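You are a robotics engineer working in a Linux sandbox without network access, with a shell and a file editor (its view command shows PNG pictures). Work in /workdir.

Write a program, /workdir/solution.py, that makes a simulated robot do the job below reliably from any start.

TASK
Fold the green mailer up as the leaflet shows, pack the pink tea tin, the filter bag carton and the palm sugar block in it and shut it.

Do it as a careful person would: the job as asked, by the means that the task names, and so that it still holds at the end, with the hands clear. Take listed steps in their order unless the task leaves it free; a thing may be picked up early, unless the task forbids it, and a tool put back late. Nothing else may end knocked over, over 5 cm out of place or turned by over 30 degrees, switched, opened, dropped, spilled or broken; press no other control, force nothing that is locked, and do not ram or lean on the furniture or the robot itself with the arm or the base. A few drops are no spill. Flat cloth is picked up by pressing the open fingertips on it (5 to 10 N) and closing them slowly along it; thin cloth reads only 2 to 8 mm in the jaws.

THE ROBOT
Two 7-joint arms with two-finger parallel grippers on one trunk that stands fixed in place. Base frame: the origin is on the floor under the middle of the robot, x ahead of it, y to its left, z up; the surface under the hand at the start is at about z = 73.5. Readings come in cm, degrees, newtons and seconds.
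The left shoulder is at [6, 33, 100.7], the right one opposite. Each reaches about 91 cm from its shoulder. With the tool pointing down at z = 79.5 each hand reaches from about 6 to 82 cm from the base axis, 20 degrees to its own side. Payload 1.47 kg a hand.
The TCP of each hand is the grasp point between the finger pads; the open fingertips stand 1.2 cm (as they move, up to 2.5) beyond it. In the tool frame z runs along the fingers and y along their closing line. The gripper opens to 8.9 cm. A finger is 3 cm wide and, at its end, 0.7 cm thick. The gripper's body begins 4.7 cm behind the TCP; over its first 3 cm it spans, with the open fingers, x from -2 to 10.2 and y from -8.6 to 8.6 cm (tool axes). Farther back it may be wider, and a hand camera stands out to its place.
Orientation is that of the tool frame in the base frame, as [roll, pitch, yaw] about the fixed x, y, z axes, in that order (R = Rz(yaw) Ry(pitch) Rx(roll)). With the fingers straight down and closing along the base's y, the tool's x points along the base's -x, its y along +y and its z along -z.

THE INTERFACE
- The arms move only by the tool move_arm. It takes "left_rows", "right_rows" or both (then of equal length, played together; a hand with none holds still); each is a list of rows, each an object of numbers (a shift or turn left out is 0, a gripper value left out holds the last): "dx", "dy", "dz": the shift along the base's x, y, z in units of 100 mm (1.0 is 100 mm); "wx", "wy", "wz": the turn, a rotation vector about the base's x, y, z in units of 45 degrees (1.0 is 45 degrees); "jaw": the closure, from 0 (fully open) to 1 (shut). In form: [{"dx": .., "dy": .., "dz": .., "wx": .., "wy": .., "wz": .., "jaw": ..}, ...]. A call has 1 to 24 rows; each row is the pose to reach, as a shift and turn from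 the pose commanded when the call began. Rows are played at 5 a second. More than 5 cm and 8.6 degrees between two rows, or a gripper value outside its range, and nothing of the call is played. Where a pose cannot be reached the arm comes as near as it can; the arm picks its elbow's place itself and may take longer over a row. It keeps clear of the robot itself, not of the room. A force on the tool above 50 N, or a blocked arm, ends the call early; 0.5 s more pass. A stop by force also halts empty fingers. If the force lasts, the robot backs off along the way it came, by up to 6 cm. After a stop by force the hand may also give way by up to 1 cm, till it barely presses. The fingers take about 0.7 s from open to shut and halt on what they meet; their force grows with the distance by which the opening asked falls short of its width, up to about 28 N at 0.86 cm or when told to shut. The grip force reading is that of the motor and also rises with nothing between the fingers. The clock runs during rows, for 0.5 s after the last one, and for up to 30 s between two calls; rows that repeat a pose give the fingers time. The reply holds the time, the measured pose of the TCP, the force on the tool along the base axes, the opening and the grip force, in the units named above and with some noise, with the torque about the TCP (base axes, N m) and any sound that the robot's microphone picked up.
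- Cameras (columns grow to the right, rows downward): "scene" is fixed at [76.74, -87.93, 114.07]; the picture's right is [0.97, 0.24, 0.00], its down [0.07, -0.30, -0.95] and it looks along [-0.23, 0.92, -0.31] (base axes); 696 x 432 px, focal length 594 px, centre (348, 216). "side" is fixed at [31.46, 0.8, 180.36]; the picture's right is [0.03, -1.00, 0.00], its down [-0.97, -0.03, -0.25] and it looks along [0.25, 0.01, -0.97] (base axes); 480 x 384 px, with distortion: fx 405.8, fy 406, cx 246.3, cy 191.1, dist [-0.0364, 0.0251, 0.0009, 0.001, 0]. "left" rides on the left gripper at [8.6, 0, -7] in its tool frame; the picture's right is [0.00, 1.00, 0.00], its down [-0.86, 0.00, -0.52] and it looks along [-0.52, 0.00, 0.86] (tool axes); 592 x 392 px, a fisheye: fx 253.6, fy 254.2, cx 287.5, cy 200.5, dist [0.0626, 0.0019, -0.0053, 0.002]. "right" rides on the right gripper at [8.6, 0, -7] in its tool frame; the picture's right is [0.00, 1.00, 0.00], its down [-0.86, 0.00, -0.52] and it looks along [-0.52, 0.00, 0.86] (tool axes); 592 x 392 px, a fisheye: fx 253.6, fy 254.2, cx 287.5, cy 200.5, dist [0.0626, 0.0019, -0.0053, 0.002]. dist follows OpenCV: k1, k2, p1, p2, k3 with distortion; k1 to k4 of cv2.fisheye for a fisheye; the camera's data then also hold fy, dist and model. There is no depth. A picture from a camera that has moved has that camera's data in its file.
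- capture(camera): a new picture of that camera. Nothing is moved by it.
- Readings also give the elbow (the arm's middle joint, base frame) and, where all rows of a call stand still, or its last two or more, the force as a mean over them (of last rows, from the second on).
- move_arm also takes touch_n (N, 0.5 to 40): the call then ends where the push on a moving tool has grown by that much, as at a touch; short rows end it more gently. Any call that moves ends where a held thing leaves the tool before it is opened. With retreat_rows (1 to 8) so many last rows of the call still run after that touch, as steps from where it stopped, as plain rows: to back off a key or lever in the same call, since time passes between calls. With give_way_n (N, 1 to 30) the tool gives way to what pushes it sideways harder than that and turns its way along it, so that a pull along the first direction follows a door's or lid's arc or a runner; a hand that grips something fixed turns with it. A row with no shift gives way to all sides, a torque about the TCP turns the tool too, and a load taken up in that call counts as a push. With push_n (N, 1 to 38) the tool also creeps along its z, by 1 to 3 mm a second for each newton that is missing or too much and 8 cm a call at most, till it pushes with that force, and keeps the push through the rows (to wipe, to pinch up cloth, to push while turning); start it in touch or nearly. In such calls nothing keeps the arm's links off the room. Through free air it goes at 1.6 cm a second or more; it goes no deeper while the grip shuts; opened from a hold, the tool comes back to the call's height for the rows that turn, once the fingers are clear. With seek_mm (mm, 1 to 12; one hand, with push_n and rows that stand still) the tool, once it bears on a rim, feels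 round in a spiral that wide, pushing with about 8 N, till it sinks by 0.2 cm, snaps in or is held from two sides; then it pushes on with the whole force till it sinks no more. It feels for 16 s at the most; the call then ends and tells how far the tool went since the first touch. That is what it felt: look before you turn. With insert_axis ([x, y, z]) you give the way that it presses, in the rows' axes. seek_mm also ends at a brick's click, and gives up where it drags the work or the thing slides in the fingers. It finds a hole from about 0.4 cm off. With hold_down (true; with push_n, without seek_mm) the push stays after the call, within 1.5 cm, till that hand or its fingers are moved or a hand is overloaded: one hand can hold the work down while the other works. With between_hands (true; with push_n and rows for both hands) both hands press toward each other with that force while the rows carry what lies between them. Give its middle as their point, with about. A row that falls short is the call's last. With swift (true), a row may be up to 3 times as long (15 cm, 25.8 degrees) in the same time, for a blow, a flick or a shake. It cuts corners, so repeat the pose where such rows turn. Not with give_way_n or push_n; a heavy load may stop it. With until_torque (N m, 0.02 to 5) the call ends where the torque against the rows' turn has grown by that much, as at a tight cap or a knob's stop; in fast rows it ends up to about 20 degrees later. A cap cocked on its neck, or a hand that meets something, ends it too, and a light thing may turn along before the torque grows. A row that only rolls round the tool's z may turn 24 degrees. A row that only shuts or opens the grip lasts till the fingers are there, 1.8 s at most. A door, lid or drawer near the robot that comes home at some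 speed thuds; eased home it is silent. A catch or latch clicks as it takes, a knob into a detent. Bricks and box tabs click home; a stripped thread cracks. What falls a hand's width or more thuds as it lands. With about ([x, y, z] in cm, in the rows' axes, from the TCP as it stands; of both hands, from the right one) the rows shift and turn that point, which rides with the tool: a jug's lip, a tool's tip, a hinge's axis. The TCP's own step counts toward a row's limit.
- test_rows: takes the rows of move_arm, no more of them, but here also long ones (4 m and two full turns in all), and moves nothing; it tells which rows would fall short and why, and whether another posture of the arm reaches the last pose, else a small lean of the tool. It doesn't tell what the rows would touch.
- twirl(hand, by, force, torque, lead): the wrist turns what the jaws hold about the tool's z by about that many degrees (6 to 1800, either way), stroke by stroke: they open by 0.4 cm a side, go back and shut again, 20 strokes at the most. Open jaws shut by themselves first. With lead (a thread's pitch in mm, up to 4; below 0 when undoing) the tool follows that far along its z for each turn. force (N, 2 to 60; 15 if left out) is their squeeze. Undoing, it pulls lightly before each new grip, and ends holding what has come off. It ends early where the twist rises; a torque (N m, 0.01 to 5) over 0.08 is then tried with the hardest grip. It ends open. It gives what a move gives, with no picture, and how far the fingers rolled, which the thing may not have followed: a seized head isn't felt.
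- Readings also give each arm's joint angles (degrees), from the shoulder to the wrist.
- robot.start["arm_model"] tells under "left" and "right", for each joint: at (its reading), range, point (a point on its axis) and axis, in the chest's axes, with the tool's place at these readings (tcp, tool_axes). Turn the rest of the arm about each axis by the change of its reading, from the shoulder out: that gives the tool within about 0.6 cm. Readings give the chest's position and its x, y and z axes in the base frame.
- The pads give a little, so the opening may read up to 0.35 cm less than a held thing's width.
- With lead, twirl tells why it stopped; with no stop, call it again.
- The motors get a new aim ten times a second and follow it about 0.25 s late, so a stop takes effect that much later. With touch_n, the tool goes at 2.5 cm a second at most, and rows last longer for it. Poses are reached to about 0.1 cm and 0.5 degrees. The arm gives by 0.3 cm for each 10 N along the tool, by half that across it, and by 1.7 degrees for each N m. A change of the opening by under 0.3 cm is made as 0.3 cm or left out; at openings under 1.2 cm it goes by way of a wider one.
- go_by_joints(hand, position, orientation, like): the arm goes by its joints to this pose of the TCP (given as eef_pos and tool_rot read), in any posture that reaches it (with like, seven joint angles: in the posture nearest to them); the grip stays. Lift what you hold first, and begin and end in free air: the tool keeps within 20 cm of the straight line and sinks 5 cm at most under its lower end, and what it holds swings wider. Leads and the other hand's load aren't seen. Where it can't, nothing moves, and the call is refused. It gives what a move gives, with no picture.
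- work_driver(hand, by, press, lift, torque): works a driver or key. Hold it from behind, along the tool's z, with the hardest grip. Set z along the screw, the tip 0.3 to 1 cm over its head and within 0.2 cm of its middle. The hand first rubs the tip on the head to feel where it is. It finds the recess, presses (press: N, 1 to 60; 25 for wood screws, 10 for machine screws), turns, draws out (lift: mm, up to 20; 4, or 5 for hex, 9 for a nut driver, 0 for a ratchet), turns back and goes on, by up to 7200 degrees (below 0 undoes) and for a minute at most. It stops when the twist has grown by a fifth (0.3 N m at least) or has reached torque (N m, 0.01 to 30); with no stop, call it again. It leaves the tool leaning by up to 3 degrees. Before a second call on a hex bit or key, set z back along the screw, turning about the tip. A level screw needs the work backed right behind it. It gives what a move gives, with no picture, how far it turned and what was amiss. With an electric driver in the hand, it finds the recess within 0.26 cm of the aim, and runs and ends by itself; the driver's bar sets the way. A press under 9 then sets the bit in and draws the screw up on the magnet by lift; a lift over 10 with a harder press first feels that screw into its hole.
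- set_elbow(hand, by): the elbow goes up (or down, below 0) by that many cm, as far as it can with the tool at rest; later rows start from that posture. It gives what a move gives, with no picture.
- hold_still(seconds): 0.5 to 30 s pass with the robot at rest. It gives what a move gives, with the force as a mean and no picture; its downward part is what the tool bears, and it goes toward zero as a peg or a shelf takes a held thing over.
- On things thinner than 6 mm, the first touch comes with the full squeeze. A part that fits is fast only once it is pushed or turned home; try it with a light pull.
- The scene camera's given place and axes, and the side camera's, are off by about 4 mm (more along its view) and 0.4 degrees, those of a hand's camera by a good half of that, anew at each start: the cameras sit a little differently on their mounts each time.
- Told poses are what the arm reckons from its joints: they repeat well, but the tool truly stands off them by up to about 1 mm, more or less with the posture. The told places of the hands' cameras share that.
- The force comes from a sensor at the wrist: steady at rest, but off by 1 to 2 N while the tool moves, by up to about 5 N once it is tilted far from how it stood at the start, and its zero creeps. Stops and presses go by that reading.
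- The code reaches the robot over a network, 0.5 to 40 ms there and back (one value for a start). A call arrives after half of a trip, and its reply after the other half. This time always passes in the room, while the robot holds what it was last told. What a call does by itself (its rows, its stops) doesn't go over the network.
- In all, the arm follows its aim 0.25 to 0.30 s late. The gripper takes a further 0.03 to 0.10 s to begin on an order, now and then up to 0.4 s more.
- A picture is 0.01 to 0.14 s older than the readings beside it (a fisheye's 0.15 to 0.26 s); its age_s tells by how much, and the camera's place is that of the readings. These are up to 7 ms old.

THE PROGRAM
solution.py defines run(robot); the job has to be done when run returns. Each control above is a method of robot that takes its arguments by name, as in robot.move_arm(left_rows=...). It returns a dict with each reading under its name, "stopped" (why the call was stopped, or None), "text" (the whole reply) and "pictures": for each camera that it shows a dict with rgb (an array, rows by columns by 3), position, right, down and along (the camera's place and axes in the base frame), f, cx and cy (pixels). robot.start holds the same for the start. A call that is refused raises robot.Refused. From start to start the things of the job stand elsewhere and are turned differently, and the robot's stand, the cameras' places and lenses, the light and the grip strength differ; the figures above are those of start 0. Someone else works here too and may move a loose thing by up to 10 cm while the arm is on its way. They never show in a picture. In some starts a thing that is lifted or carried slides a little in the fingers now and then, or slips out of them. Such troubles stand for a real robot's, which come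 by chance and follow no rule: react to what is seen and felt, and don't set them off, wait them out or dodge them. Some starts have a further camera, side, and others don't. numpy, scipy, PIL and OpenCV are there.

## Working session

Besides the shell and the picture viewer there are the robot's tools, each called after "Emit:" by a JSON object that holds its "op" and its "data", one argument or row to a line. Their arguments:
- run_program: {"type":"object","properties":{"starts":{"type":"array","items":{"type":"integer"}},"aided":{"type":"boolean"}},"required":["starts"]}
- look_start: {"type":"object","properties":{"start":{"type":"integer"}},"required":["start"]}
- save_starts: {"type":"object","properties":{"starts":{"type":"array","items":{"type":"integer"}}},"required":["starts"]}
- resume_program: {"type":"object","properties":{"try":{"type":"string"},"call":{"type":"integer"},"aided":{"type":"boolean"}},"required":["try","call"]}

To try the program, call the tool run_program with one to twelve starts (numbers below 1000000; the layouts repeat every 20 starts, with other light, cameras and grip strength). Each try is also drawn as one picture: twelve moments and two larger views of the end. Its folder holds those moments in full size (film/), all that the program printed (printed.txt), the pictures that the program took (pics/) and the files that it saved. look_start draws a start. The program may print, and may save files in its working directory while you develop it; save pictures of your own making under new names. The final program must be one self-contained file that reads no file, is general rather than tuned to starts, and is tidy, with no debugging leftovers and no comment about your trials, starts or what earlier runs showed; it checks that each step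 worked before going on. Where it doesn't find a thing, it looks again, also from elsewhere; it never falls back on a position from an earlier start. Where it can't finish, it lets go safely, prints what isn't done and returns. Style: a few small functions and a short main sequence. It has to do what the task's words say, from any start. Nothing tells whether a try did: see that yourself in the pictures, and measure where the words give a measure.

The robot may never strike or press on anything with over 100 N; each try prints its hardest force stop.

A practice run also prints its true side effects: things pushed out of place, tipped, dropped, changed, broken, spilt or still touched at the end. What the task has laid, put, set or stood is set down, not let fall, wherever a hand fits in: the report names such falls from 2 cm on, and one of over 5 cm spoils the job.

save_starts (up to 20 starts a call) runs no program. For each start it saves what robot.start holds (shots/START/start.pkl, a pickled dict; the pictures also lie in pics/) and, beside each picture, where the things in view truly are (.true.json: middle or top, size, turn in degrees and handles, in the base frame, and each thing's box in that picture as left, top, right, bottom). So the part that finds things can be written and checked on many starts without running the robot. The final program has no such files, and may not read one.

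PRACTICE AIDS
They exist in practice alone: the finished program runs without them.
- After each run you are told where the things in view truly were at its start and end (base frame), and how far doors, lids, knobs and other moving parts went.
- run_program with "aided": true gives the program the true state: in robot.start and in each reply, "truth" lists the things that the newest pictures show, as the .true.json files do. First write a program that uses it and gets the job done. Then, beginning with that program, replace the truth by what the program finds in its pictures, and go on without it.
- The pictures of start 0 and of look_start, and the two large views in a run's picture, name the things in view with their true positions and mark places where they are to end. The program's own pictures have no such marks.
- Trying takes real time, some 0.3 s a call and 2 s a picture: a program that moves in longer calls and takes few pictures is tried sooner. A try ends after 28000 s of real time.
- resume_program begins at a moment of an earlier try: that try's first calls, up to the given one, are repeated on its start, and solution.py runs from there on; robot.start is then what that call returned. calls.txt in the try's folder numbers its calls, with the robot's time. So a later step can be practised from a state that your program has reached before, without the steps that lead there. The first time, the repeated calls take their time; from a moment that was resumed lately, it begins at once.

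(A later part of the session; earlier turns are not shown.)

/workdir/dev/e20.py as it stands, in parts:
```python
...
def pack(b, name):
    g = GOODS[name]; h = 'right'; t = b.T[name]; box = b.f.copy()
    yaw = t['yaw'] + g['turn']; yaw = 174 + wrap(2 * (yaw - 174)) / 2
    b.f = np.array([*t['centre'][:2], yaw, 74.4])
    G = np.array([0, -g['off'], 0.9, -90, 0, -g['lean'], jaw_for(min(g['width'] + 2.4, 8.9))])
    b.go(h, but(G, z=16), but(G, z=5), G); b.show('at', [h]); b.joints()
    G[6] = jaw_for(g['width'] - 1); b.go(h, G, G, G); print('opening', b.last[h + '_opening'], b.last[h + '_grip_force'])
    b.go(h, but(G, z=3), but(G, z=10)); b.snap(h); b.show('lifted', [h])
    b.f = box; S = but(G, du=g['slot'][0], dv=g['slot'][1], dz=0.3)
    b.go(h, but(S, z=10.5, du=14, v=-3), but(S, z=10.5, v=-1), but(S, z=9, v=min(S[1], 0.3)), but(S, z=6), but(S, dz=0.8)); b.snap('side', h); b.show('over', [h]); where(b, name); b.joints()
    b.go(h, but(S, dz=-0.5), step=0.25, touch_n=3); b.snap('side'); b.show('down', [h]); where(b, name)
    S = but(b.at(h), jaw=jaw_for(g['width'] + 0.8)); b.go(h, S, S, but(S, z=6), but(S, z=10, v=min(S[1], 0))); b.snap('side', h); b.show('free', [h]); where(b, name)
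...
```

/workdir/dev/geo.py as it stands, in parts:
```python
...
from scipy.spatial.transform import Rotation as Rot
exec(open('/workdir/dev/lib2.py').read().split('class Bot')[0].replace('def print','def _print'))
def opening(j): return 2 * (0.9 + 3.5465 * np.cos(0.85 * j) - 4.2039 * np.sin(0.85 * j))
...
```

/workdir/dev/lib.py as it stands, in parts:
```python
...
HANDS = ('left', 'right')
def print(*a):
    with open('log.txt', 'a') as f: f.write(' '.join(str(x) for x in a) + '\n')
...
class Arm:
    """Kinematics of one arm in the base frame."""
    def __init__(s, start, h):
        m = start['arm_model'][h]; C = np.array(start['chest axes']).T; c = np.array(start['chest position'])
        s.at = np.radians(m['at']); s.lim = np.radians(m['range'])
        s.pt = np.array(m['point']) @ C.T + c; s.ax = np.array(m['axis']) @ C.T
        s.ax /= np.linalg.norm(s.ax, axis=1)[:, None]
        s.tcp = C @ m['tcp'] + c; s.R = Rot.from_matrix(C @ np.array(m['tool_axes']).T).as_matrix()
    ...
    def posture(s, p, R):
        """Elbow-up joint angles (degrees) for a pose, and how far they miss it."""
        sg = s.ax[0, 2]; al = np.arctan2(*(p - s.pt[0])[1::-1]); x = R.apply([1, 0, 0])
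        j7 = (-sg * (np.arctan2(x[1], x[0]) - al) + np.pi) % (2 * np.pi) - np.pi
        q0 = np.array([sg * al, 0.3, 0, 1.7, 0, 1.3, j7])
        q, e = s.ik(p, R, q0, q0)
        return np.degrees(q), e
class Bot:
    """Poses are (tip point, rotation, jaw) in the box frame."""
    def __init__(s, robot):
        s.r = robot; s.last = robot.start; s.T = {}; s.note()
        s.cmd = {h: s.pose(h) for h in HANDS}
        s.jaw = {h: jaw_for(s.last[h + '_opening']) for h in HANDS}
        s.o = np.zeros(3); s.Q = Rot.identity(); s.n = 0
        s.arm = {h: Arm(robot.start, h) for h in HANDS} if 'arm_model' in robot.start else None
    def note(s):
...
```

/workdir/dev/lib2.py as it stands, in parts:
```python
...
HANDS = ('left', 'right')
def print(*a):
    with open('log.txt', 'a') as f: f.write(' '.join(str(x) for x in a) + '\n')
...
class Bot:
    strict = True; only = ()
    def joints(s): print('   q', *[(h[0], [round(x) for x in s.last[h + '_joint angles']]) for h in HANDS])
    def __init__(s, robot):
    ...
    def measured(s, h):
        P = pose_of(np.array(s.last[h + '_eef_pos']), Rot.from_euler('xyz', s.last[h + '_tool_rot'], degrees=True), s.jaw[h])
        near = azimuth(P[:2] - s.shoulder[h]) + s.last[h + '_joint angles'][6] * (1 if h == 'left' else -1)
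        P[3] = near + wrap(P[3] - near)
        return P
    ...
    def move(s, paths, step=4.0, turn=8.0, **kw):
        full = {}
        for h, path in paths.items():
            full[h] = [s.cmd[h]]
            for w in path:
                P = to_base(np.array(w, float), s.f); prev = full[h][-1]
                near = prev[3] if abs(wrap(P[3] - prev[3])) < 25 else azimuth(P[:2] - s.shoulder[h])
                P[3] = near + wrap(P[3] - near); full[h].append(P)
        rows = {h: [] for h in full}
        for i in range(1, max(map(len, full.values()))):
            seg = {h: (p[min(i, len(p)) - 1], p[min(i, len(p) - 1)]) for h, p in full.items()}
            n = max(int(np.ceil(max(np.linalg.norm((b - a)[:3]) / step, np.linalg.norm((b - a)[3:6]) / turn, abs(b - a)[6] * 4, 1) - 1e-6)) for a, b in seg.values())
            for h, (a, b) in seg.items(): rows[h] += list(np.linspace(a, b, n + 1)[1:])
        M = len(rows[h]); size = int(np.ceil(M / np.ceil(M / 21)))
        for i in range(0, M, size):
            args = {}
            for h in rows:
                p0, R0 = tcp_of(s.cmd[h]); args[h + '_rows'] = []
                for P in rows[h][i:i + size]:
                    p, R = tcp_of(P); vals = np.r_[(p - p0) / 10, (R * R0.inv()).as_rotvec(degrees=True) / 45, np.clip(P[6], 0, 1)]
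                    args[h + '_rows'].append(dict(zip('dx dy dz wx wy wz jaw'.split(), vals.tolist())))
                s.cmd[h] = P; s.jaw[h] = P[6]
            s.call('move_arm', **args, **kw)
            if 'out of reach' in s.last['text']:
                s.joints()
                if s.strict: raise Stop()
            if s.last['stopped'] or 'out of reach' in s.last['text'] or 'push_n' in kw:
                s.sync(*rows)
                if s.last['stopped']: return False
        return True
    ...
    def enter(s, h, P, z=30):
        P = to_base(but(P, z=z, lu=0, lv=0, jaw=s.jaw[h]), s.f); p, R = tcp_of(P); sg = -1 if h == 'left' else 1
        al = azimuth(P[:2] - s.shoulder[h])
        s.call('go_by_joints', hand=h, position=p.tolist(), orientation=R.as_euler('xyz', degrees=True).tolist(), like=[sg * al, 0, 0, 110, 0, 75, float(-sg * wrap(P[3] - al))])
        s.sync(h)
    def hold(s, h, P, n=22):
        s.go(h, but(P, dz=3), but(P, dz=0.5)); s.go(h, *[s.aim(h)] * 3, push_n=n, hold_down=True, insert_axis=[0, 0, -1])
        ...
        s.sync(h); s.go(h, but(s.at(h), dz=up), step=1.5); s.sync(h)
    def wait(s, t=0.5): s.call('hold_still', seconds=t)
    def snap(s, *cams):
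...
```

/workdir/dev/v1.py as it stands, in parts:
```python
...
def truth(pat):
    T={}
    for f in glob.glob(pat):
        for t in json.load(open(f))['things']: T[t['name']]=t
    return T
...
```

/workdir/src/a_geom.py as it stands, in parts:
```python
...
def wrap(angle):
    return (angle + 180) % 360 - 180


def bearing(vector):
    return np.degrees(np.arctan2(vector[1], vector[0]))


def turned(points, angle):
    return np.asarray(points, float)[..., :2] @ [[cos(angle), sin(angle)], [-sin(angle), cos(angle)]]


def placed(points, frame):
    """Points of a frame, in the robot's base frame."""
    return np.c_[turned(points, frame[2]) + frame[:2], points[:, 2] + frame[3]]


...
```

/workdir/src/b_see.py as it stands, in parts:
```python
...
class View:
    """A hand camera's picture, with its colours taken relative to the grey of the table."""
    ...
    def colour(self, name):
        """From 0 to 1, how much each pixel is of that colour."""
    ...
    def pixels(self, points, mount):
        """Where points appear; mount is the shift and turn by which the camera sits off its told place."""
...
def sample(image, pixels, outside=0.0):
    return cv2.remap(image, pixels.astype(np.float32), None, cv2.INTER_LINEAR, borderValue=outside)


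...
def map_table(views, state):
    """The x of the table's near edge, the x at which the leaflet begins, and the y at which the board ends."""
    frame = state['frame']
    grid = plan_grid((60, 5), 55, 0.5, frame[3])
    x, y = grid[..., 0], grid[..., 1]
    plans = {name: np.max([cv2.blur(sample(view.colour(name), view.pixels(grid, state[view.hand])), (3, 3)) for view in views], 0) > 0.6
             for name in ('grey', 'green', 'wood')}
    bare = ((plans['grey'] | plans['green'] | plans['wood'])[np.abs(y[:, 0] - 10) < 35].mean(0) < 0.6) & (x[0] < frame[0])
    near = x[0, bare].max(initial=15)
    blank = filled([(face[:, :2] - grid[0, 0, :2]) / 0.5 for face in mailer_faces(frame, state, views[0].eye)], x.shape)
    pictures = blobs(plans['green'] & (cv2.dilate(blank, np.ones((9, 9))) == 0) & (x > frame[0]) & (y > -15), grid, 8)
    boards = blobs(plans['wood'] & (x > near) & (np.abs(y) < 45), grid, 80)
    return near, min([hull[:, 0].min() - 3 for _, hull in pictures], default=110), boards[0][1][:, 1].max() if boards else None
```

View /tmp/a.png

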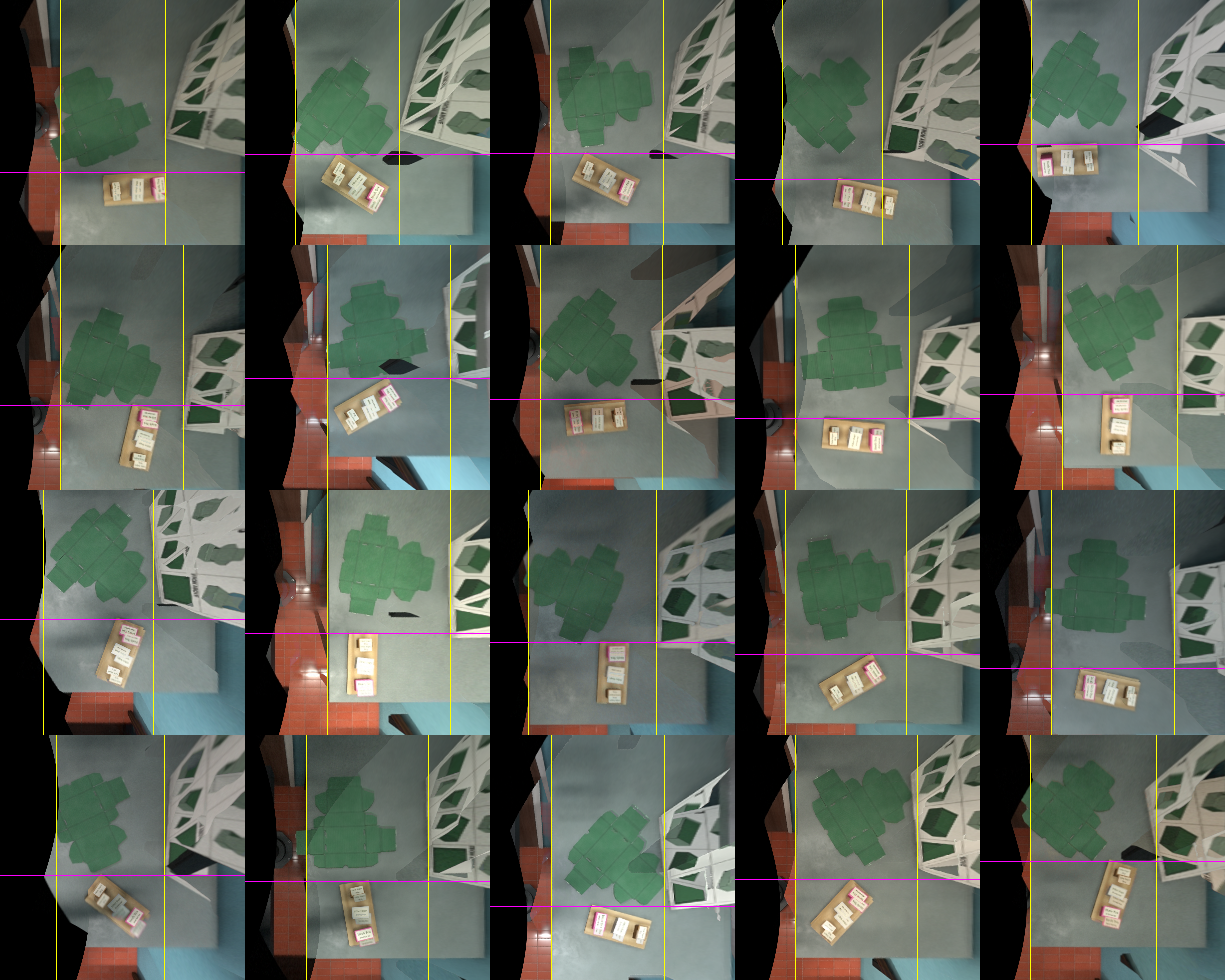

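```bash
cd /workdir && cat > src/c_arms.py <<'E'
# ---------------------------------------------------------------- moving

class Trouble(Exception):
    """A step cannot go on as planned."""


def closure(gap):
    """The jaw value for an opening, from the gripper's linkage."""
    jaws = np.linspace(1, 0, 51)
    return float(np.interp(gap, 1.8 + 7.093 * np.cos(0.85 * jaws) - 8.408 * np.sin(0.85 * jaws), jaws)) if gap > 0 else 1.0


def tip_reach(gap):
    """How far the fingertips stand beyond the TCP."""
    angle = 0.85 * closure(gap)
    return 1.2 + 3.5465 * np.sin(angle) + 4.2039 * (np.cos(angle) - 1)


def leaning(lean):
    return Rotation.from_rotvec([-lean[1], lean[0], 0], degrees=True)


def tcp_of(pose):
    turn = leaning(pose[4:6]) * Rotation.from_euler('xz', [180, pose[3]], degrees=True)
    return pose[:3] - turn.apply([0, 0, tip_reach(pose[6])]), turn


def pose_of(tcp, turn, gap):
    up = -turn.apply([0, 0, 1])
    lean = turned([np.degrees(np.arccos(min(up[2], 1))), 0], bearing(up))
    return np.r_[tcp - up * tip_reach(gap), bearing((leaning(lean).inv() * turn).apply([1, 0, 0])), lean, gap]


def to_base(pose, frame):
    return np.r_[turned(pose[:2], frame[2]) + frame[:2], pose[2] + frame[3], pose[3] + frame[2], turned(pose[4:6], frame[2]), pose[6]]


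def to_frame(pose, frame):
    return np.r_[turned(pose[:2] - frame[:2], -frame[2]), pose[2] - frame[3], pose[3] - frame[2], turned(pose[4:6], -frame[2]), pose[6]]


def but(pose, **changes):
    """The pose with entries set (z=..) or shifted (dz=..)."""
    pose, names = np.array(pose, float), ['u', 'v', 'z', 'heading', 'lean_u', 'lean_v', 'gap']
    for name, value in changes.items():
        if name in names:
            pose[names.index(name)] = value
        else:
            pose[names.index(name[1:])] += value
    return pose


def sided(hand, pose):
    """A pose written for the mailer's right side, on that hand's own side."""
    pose = np.array(pose, float)
    return pose if hand == 'right' else pose * [-1, 1, 1, -1, -1, 1, 1] + [0, 0, 0, 180, 0, 0, 0]


def other(hand):
    return HANDS[hand == 'left']


class Arms:
    """Moves the hands through poses that are given in the current frame."""

    def __init__(self, robot, frame):
        self.robot, self.frame, self.reply, self.heard = robot, frame, robot.start, ''
        self.shoulder = {hand: np.array(robot.start['chest position'][:2]) + [6, y] for hand, y in zip(HANDS, (33, -33))}
        self.gap = {hand: self.reply[hand + '_opening'] for hand in HANDS}
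        self.aims = {}
        self.sync(*HANDS)

    def call(self, name, **arguments):
        try:
            self.reply = {**self.reply, 'stopped': None, **getattr(self.robot, name)(**arguments)}
        except self.robot.Refused as refusal:
            raise Trouble(f'the robot refused a call: {refusal}')
        self.heard += self.reply['text']
        return self.reply

    def sync(self, *hands):
        """Takes the measured poses as those that further moves start from."""
        for hand in hands:
            self.aims[hand] = self.measured(hand)

    def measured(self, hand):
        turn = Rotation.from_euler('xyz', self.reply[hand + '_tool_rot'], degrees=True)
        pose = pose_of(np.array(self.reply[hand + '_eef_pos']), turn, self.gap[hand])
        roll = self.reply[hand + '_joint angles'][6] * (1 if hand == 'left' else -1)
        near = bearing(pose[:2] - self.shoulder[hand]) + roll
        return but(pose, heading=near + wrap(pose[3] - near))

    def at(self, hand):
        return to_frame(self.measured(hand), self.frame)

    def aim(self, hand):
        return to_frame(self.aims[hand], self.frame)

    def force(self, hand):
        force = self.reply[hand + '_force']
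        return np.r_[turned(force, -self.frame[2]), force[2]]

    def waypoints(self, hand, path):
        """The path in the base frame, turning the way round in which the wrist stays within its range."""
        points = [self.aims[hand]]
        for pose in path:
            pose = to_base(np.array(pose, float), self.frame)
            near = points[-1][3] if abs(wrap(pose[3] - points[-1][3])) < 25 else bearing(pose[:2] - self.shoulder[hand])
            points.append(but(pose, heading=near + wrap(pose[3] - near)))
        return points

    def rows(self, hand, poses):
        start, start_turn = tcp_of(self.aims[hand])
        rows = []
        for pose in poses:
            tcp, turn = tcp_of(pose)
            values = np.r_[(tcp - start) / 10, (turn * start_turn.inv()).as_rotvec(degrees=True) / 45]
            rows.append(dict(zip(('dx', 'dy', 'dz', 'wx', 'wy', 'wz'), values.tolist())))
            if abs(pose[6] - self.gap[hand]) > 1e-6:
                rows[-1]['jaw'], self.gap[hand] = closure(pose[6]), pose[6]
        self.aims[hand] = poses[-1]
        return rows

    def move(self, paths, step=4.0, turn=8.0, **options):
        """Plays a path for each given hand, in step. Returns False if a touch ends it; other stops are trouble."""
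        points = {hand: self.waypoints(hand, path) for hand, path in paths.items()}
        poses = {hand: [] for hand in paths}
        for i in range(1, max(map(len, points.values()))):
            legs = {hand: (p[min(i, len(p)) - 1], p[min(i, len(p) - 1)]) for hand, p in points.items()}
            count = max(max(np.linalg.norm((b - a)[:3]) / step, np.linalg.norm((b - a)[3:6]) / turn, abs(b - a)[6] / 2.3, 1) for a, b in legs.values())
            for hand, (a, b) in legs.items():
                poses[hand].extend(np.linspace(a, b, int(np.ceil(count - 1e-6)) + 1)[1:])
        total = len(poses[hand])
        for part in np.array_split(np.arange(total), int(np.ceil(total / 21))):
            reply = self.call('move_arm', **{hand + '_rows': self.rows(hand, [poses[hand][i] for i in part]) for hand in paths}, **options)
            if reply['stopped'] or 'out of reach' in reply['text'] or 'push_n' in options:
                self.sync(*paths)
            if reply['stopped'] and 'touch_n' in options:
                return False
            if reply['stopped'] or 'out of reach' in reply['text']:
                raise Trouble(f"a move fell short ({reply['stopped'] or 'out of reach'})")
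        return True

    def go(self, hand, *path, **options):
        return self.move({hand: path}, **options)

    def wait(self, seconds):
        self.call('hold_still', seconds=seconds)

    def grip(self, hand):
        """Shuts the jaws with the arm at rest; returns the width of what they hold."""
        self.call('move_arm', **{hand + '_rows': [{'jaw': 1}] * 2})
        self.gap[hand] = self.reply[hand + '_opening']
        self.aims[hand] = but(pose_of(*tcp_of(self.aims[hand]), self.gap[hand]), heading=self.aims[hand][3])
        return self.gap[hand]

    def rise(self, *hands, z=30):
        self.sync(*hands)
        low = [hand for hand in hands if self.at(hand)[2] < z - 1]
        if low:
            self.move({hand: [but(self.at(hand), z=z)] for hand in low})

    def enter(self, hand, u, v, heading, z=30):
        """Brings the raised hand upright over a place, with the arm in its plain elbow-up posture."""
        pose = to_base(np.array([u, v, z, heading, 0, 0, self.gap[hand]], float), self.frame)
        tcp, turn = tcp_of(pose)
        sign, out = -1 if hand == 'left' else 1, bearing(pose[:2] - self.shoulder[hand])
        self.call('go_by_joints', hand=hand, position=tcp.tolist(), orientation=turn.as_euler('xyz', degrees=True).tolist(),
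                  like=[sign * out, 0, 0, 110, 0, 75, float(-sign * wrap(pose[3] - out))])
        self.sync(hand)

    def view(self, hand):
        return View(hand, self.call('capture', camera=hand)['pictures'][hand])


E
cat > src/d_cage.py <<'E'
# ---------------------------------------------------------------- lining up the flat blank

FLAT = np.c_[np.vstack([panel[3] for panel in PANELS.values()]), np.zeros(sum(len(panel[3]) for panel in PANELS.values()))]
MIDDLE = np.array([0, 6.5])
CAGES = [np.array(pair) * [side, 1] for side in (-1, 1) for pair in ([(14.3, 5.9), (-14.3, -5.9)], [(8.0, 22.9), (-14.3, -5.9)])]


def clear_spot(room, middle, yaw, z):
    """The frame of the flat blank with its middle as near the given point as the board and the leaflet allow."""
    spread = turned(FLAT[:, :2] - MIDDLE, yaw)
    x = min(max(middle[0], 19 - spread[:, 0].min()), room['far'] - 1.5 - spread[:, 0].max())
    y = max(middle[1], room['board'] + 2 - spread[:, 1].min())
    return np.r_[[x, y] - turned(MIDDLE, yaw), yaw, z]


def can_cage(arms, room, corners, frame):
    """Whether the left and the right hand reach these corners without crossing."""
    tips = turned(corners + np.sign(corners) * 1.2, frame[2]) + frame[:2]
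    lines = [np.linspace(arms.shoulder[hand], tip, 12) for hand, tip in zip(HANDS, tips)]
    return (all(24 < np.linalg.norm(line[-1] - line[0]) < 69 for line in lines) and tips[:, 0].min() > room['near'] + 1
            and np.linalg.norm(lines[0][:, None] - lines[1], axis=2).min() > 18)


def plan_stroke(arms, room, goal):
    """The corners for the two hands and the frames to push the blank through that bring it nearest to the goal."""
    frame, plans = arms.frame, []
    start, turn = frame[:2] + turned(MIDDLE, frame[2]), wrap(goal[2] - frame[2])
    for x in room['near'] + np.array([23, 20, 17, 14, 11]):
        spots = [clear_spot(room, (x, goal[1] + MIDDLE[1]), yaw, frame[3]) for yaw in frame[2] + np.linspace(0, turn, int(abs(turn) / 4) + 2)]
        way = [frame, np.r_[frame[0], spots[0][1:]], *spots, np.r_[goal[:2], spots[-1][2:]]]
        for corners in CAGES + [pair[::-1] for pair in CAGES]:
            reached = [can_cage(arms, room, corners, spot) for spot in way[:28]] + [False]
            frames = way[:reached.index(False)]
            if len(frames) > 2:
                plans.append((abs(wrap(goal[2] - frames[-1][2])) + 2 * np.linalg.norm(goal[:2] - frames[-1][:2]), corners, frames))
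    if not plans:
        raise Trouble('the hands cannot reach two corners of the blank')
    return min(plans, key=lambda plan: plan[0])[1:]


E
cat > dev/p1.py <<'E'
import json
exec(''.join(open(f'/workdir/src/{n}.py').read() for n in('a_geom','b_see','c_arms','d_cage')))
L=json.load(open('/workdir/dev/layouts.json'))
class A: shoulder={'left':np.array([6,33.]),'right':np.array([6,-33.])}
def sim(r,f,verbose=False):
    a=A(); a.frame=np.array(f,float); goal=np.array([r['near']+20.5,max(r['board']+18,10),0,73.5]); o=''
    for k in range(6):
        if abs(wrap(a.frame[2]))<6 and abs(a.frame[0]-goal[0])<1.6 and abs(a.frame[1]-goal[1])<2.5: return k,o
        try: c,fr=plan_stroke(a,r,goal)
        except Trouble: return 9,o+' none'
        a.frame=fr[-1]; o+=f' {c[0]}->{a.frame[:3].round()}'
    return 9,o
for s,r in L.items():
    if s in('1','3','4','7','13','19'): r['near']=27
    if s=='15': r['near']=22.5
    if s=='10': r['near']=22.5
    print(s,r['near'],r['far'],round(r['board']),np.round(r['frame'][:3]),*sim(r,r['frame']))
E
python3 dev/p1.py
```

```text
0 32.0 79.5 -17 [50.  0. 23.] 1  [14.3  5.9]->[52. 10.  0.]
1 27 74.5 -10 [  44.   12. -126.] 2  [-14.3   5.9]->[ 47.  11. -28.] [ 8.  22.9]->[48. 10.  0.]
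2 32.0 83.0 -9 [ 49.  16. -83.] 2  [-14.3   5.9]->[49. 10.  0.] [14.3  5.9]->[52. 10.  0.]
3 27 71.5 -19 [ 40.  11. -47.] 1  [-14.3   5.9]->[48. 10.  0.]
4 27 76.5 -5 [  42.   24. -121.] 2  [-14.3   5.9]->[ 47.  14. -23.] [ 8.  22.9]->[48. 13.  0.]
5 32.0 87.5 -12 [  47.    9. -111.] 2  [-14.3   5.9]->[ 51.  10. -12.] [ 8.  22.9]->[52. 10.  0.]
6 42.0 97.5 0 [64. 14. 10.] 1  [ 8.  22.9]->[62. 18.  0.]
7 27 82.5 -10 [  44.   20. -127.] 2  [-14.3   5.9]->[ 47.  11. -28.] [ 8.  22.9]->[48. 10.  0.]
8 32.0 83.5 -18 [57.  7.  7.] 1  [14.3  5.9]->[52. 10.  0.]
9 42.0 94.0 -6 [ 59.  21. -62.] 9  [-14.3   5.9]->[ 56.  12. -27.] [-8.  22.9]->[ 52.  12. -12.] [-8.  22.9]->[ 52.  12. -12.] [-8.  22.9]->[ 52.  12. -12.] [-8.  22.9]->[ 52.  12. -12.] [-8.  22.9]->[ 52.  12. -12.]
10 22.5 74.0 3 [  45.   34. -133.] 2  [-14.3  -5.9]->[ 39.  28. -78.] [-8.  22.9]->[42. 21. -4.]
11 42.0 97.5 -4 [ 60.  26. -99.] 9  [-14.3   5.9]->[ 56.  15. -32.] [-8.  22.9]->[ 51.  14. -16.] [-8.  22.9]->[ 51.  14. -16.] [-8.  22.9]->[ 51.  14. -16.] [-8.  22.9]->[ 51.  14. -16.] [-8.  22.9]->[ 51.  14. -16.]
12 22.5 80.0 -8 [50. 13. 67.] 1  [14.3  5.9]->[43. 10.  0.]
13 27 82.0 -13 [ 46.  15. -79.] 1  [-14.3   5.9]->[48. 10.  0.]
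14 37.0 92.5 -20 [57.  9. -4.] 0 
15 22.5 79.0 -3 [  41.   27. -155.] 2  [-14.3  -5.9]->[ 39.  22. -83.] [-14.3   5.9]->[43. 15.  0.]
16 32.5 87.5 -6 [50. 12.  1.] 1  [14.3  5.9]->[53. 12.  0.]
17 32.5 83.5 -16 [  57.    8. -132.] 3  [-14.3  -5.9]->[ 50.  13. -58.] [-14.3   5.9]->[52. 10. -8.] [14.3  5.9]->[53. 10.  0.]
18 32.0 87.0 -5 [ 56.  23. -58.] 9  [-14.3   5.9]->[49. 13. -4.] [-14.3   5.9]->[49. 13. -4.] [-14.3   5.9]->[49. 13. -4.] [-14.3   5.9]->[49. 13. -4.] [-14.3   5.9]->[49. 13. -4.] [-14.3   5.9]->[49. 13. -4.]
19 27 84.5 4 [ 41.  22. -40.] 9  [-8.  22.9]->[42. 22. -7.] [-8.  22.9]->[42. 22. -7.] [-8.  22.9]->[42. 22. -7.] [-8.  22.9]->[42. 22. -7.] [-8.  22.9]->[42. 22. -7.] [-8.  22.9]->[42. 22. -7.]
```

```bash
cd /workdir && python3 - <<'E'
p='/workdir/src/d_cage.py'; s=open(p).read()
i=s.index('def can_cage')
s=s[:i]+'''def can_cage(arms, corners, frame):
    """Whether the left and the right hand reach these corners without crossing."""
    tips = turned(corners + np.sign(corners) * 1.2, frame[2]) + frame[:2]
    lines = [np.linspace(arms.shoulder[hand], tip, 12) for hand, tip in zip(HANDS, tips)]
    return all(24 < np.linalg.norm(line[-1] - line[0]) < 69 for line in lines) and np.linalg.norm(lines[0][:, None] - lines[1], axis=2).min() > 18


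def plan_stroke(arms, room, goal):
    """The corners for the two hands and the frames to push the blank through that bring it nearest to the goal."""
    frame, plans = arms.frame, []
    start, end = (f[:2] + turned(MIDDLE, f[2]) for f in (frame, goal))
    turn = wrap(goal[2] - frame[2])
    shares = np.linspace(0, 1, int(abs(turn) / 4 + np.linalg.norm(end - start) / 2) + 2)
    for nearer in (0, 3, 6):
        spots = [clear_spot(room, start + (end - start) * k - [nearer * sin(180 * k), 0], frame[2] + turn * k, frame[3]) for k in shares]
        way = [spot for spot in [frame, np.r_[frame[0], spots[0][1:]], *spots] if abs(spot[2] - frame[2]) < 100]
        for corners in CAGES + [pair[::-1] for pair in CAGES]:
            frames = way[:([can_cage(arms, corners, spot) for spot in way] + [False]).index(False)]
            if len(frames) > 3:
                overhang = max(room['near'] + 1 - (turned(corners, f[2])[:, 0].min() + f[0]) for f in frames)
                left_over = abs(wrap(goal[2] - frames[-1][2])) + 2 * np.linalg.norm(goal[:2] - frames[-1][:2])
                plans.append((left_over + max(overhang, 0) + nearer / 10, corners, frames))
    if not plans:
        raise Trouble('the hands cannot reach two corners of the blank')
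    return min(plans, key=lambda plan: plan[0])[1:]


'''
open(p,'w').write(s)
E
cat >> dev/p1.py <<'E'
rng=np.random.default_rng(0); bad=0; ks=[]
for i in range(200):
    s=str(i%20); r=L[s]; f=np.array(r['frame']); f[:2]+=turned([rng.uniform(3,10),0],rng.uniform(0,360)); f[2]+=rng.uniform(-20,20)
    pts=placed(FLAT,f)
    if pts[:,0].max()>r['far']+3 or (f[:2]+turned(MIDDLE,f[2]))[0]<r['near']+10: continue
    k,o=sim(r,f); ks.append(k)
    if k==9: print(s,f.round(),o[:150])
print(np.bincount(ks))
E
python3 dev/p1.py
```

```text
0 32.0 79.5 -17 [50.  0. 23.] 1  [14.3  5.9]->[52. 10.  0.]
1 27 74.5 -10 [  44.   12. -126.] 2  [-14.3   5.9]->[ 45.   9. -28.] [-14.3   5.9]->[48. 10. -0.]
2 32.0 83.0 -9 [ 49.  16. -83.] 2  [-14.3   5.9]->[51. 10. -7.] [14.3  5.9]->[52. 10. -0.]
3 27 71.5 -19 [ 40.  11. -47.] 1  [-14.3   5.9]->[48. 10.  0.]
4 27 76.5 -5 [  42.   24. -121.] 2  [-14.3   5.9]->[ 45.  14. -23.] [ 8.  22.9]->[48. 13.  0.]
5 32.0 87.5 -12 [  47.    9. -111.] 2  [-14.3   5.9]->[ 51.   9. -13.] [ 8.  22.9]->[52. 10. -0.]
6 42.0 97.5 0 [64. 14. 10.] 1  [ 8.  22.9]->[62. 18.  0.]
7 27 82.5 -10 [  44.   20. -127.] 2  [-14.3   5.9]->[ 45.  11. -31.] [-14.3   5.9]->[48. 10.  0.]
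8 32.0 83.5 -18 [57.  7.  7.] 1  [14.3  5.9]->[52. 10.  0.]
9 42.0 94.0 -6 [ 59.  21. -62.] 3  [-14.3   5.9]->[ 55.  15. -26.] [-8.  22.9]->[ 52.  13. -16.] [ 8.  22.9]->[62. 12. -0.]
10 22.5 74.0 3 [  45.   34. -133.] 2  [-14.3  -5.9]->[ 40.  28. -72.] [-8.  22.9]->[42. 21. -3.]
11 42.0 97.5 -4 [ 60.  26. -99.] 3  [-14.3   5.9]->[ 56.  16. -31.] [-8.  22.9]->[ 53.  15. -22.] [ 8.  22.9]->[62. 14.  0.]
12 22.5 80.0 -8 [50. 13. 67.] 1  [14.3  5.9]->[43. 10.  0.]
13 27 82.0 -13 [ 46.  15. -79.] 1  [-14.3   5.9]->[48. 10.  0.]
14 37.0 92.5 -20 [57.  9. -4.] 0 
15 22.5 79.0 -3 [  41.   27. -155.] 2  [-14.3  -5.9]->[ 37.  22. -93.] [-8.  22.9]->[43. 15.  0.]
16 32.5 87.5 -6 [50. 12.  1.] 1  [14.3  5.9]->[53. 12.  0.]
17 32.5 83.5 -16 [  57.    8. -132.] 3  [-14.3  -5.9]->[ 47.   8. -39.] [-14.3   5.9]->[50.  9. -6.] [14.3  5.9]->[53. 10.  0.]
18 32.0 87.0 -5 [ 56.  23. -58.] 2  [-14.3   5.9]->[ 50.  15. -11.] [ 8.  22.9]->[52. 13. -0.]
19 27 84.5 4 [ 41.  22. -40.] 2  [-14.3   5.9]->[ 45.  22. -13.] [ 8.  22.9]->[48. 22.  0.]
18 [ 59.  27. -60.  74.]  none
9 [ 66.  27. -53.  74.]  none
11 [ 69.  25. -81.  74.]  none
14 [ 64.   5. -13.  74.]  none
8 [ 62.   4. -11.  74.]  none
11 [ 59.  34. -91.  74.]  none
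11 [  67.   31. -103.   74.]  none
10 [  48.   43. -133.   74.]  none
11 [  65.   18. -112.   74.]  none
18 [ 61.  14. -47.  74.]  none
6 [68.  9. -7. 74.]  none
9 [ 67.  15. -44.  74.]  none
11 [ 61.  34. -82.  74.]  none
[ 0 71 84 20  1  0  0  0  0 13]
```

```bash
cd /workdir && python3 - <<'E'
import pickle,numpy as np
exec(open('dev/lib.py').read().split('class Bot')[0].replace('def print','def _print'))
st=pickle.load(open('shots/16/start.pkl','rb')); A=Arm(st,'right')
print(np.degrees(A.lim).round().tolist())
for z in (0,6,12,18,24,30,36,42):
    ok=[]
    for d in np.arange(12,80,0.5):
        q,e=A.posture(np.array([6+d*0.8,-33+d*0.6,73.5+z+2.5]),Rot.from_euler('xz',[180,0],degrees=True))
        if e<2e-3: ok.append(d)
    print(z,min(ok),max(ok))
E
grep -h "pre:" runs/0[12]*/log.txt | tail -4 | cut -c1-150; sed -n 1,3p runs/043*/log.txt
```

```text
[[-175.0, 175.0], [-116.0, 118.0], [-175.0, 175.0], [-3.0, 181.0], [-175.0, 175.0], [-95.0, 178.0], [-175.0, 175.0]]
0 21.0 72.5
6 20.0 72.0
12 14.0 71.0
18 12.0 70.0
24 12.0 67.5
30 12.0 65.0
36 12.0 61.5
42 12.0 57.0
#8 142s pre: L[-23.75,-0.71,0.25] F[-9.7,1.6,0.0] R[3.98,-5.90,2.69] F[4.6,-2.1,13.0] | box 0.2,-0.0,0.0 y-1 | BW=61.6 FW=89.8 LBE=89.1 LFE=98.8 RBE=-
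#12 20s pre: L[-2.26,2.81,0.85] F[-4.9,3.0,26.2] R[-2.10,-13.45,0.10] F[0.6,-15.3,3.1] | box 0.2,0.3,0.0 y1 | 
#29 56s pre: L[-10.88,23.56,0.11] F[-0.9,6.9,-0.1] R[-17.42,0.14,0.42] F[-3.0,-5.5,20.4] | box -0.1,-0.2,0.9 y0 t2 | FW=83.6 LFE=-10.8 LIW=-10.7 LOW=-
#84 146s pre: L[-23.64,-0.75,0.22] F[-9.6,1.8,0.2] R[4.24,-5.64,2.68] F[4.7,-0.7,13.7] | box 0.3,0.3,0.1 y0 | BW=63.8 FW=89.6 LBE=72.5 LFE=87.6 LIW=-5
#5 7s touch: L[0.00,5.03,0.33] F[-0.1,-0.5,0.3] | box -0.0,0.0,0.0 y0 | 
#8 9s 6 {'du': -4}: L[-3.89,5.12,0.29] F[2.7,-0.9,6.6] | box -1.9,-0.1,0.0 y0 | 
#11 12s 12 {'du': -4}: L[-7.88,5.26,0.28] F[3.4,0.4,9.4] | box -4.7,-0.2,0.0 y-1 | 
```

```bash
cd /workdir && cat > dev/v3.py <<'E'
from v1 import *
tiles=[]
for s in (1,2,4,7,9,10,12,15,16,18):
    S=pickle.load(open(f'shots/{s}/start.pkl','rb')); T=truth(f'shots/{s}/pics/*.true.json'); k=T['filter bag carton']
    v=View('right',S['pictures']['right'])
    u,w=np.meshgrid(np.arange(-7,7,.12),np.arange(-14,14,.12)); P=placed(np.c_[u.ravel(),w.ravel(),u.ravel()*0],[*k['centre'][:2],k['yaw']+5,76.2]).reshape(*u.shape,3)
    px=v.pixels(P,np.zeros(6))
    rgb=sample(S['pictures']['right']['rgb'].astype(np.float32),px)[...,::-1]
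    c=lambda n:sample(v.colour(n),px)*255
    tiles.append(np.vstack([rgb,np.dstack([c('white'),c('brown'),c('pink')]),np.dstack([sample(v.light,px)*100,sample(-v.over_red,px)*255,sample(v.over_blue,px)*255])]))
    t=T['palm sugar block']; rim=placed(np.array([(x,y,0) for x in np.arange(-2.5,2.6,.5) for y in(-1.85,1.85)]),[*t['centre'][:2],t['yaw'],76.2]); q=v.pixels(rim,np.zeros(6))[None]
    print(s,[np.percentile(sample(m,q),[25,50,75]).round(2).tolist() for m in(v.light,v.over_red,v.over_blue)])
cv2.imwrite('/tmp/a.png',np.hstack(tiles).clip(0,255).astype(np.uint8))
E
python3 dev/v3.py
```

```text
1 [[0.71, 0.89, 0.95], [-0.29, -0.27, -0.26], [0.29, 0.31, 0.34]]
2 [[0.6, 0.77, 0.79], [-0.33, -0.32, -0.31], [0.38, 0.39, 0.41]]
4 [[0.65, 0.69, 0.79], [-0.32, -0.31, -0.29], [0.36, 0.37, 0.39]]
7 [[0.77, 0.84, 0.93], [-0.34, -0.32, -0.29], [0.34, 0.36, 0.38]]
9 [[0.5, 1.03, 1.26], [-0.36, -0.26, -0.2], [0.16, 0.27, 0.47]]
10 [[0.58, 1.04, 1.2], [-0.34, -0.26, -0.23], [0.23, 0.29, 0.4]]
12 [[0.66, 1.13, 1.38], [-0.3, -0.24, -0.18], [0.17, 0.27, 0.35]]
15 [[0.44, 0.89, 1.46], [-0.26, -0.23, -0.14], [0.1, 0.26, 0.34]]
16 [[0.59, 0.74, 0.77], [-0.33, -0.32, -0.31], [0.4, 0.41, 0.42]]
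18 [[0.9, 1.17, 1.8], [-0.26, -0.21, -0.09], [0.01, 0.22, 0.27]]
```

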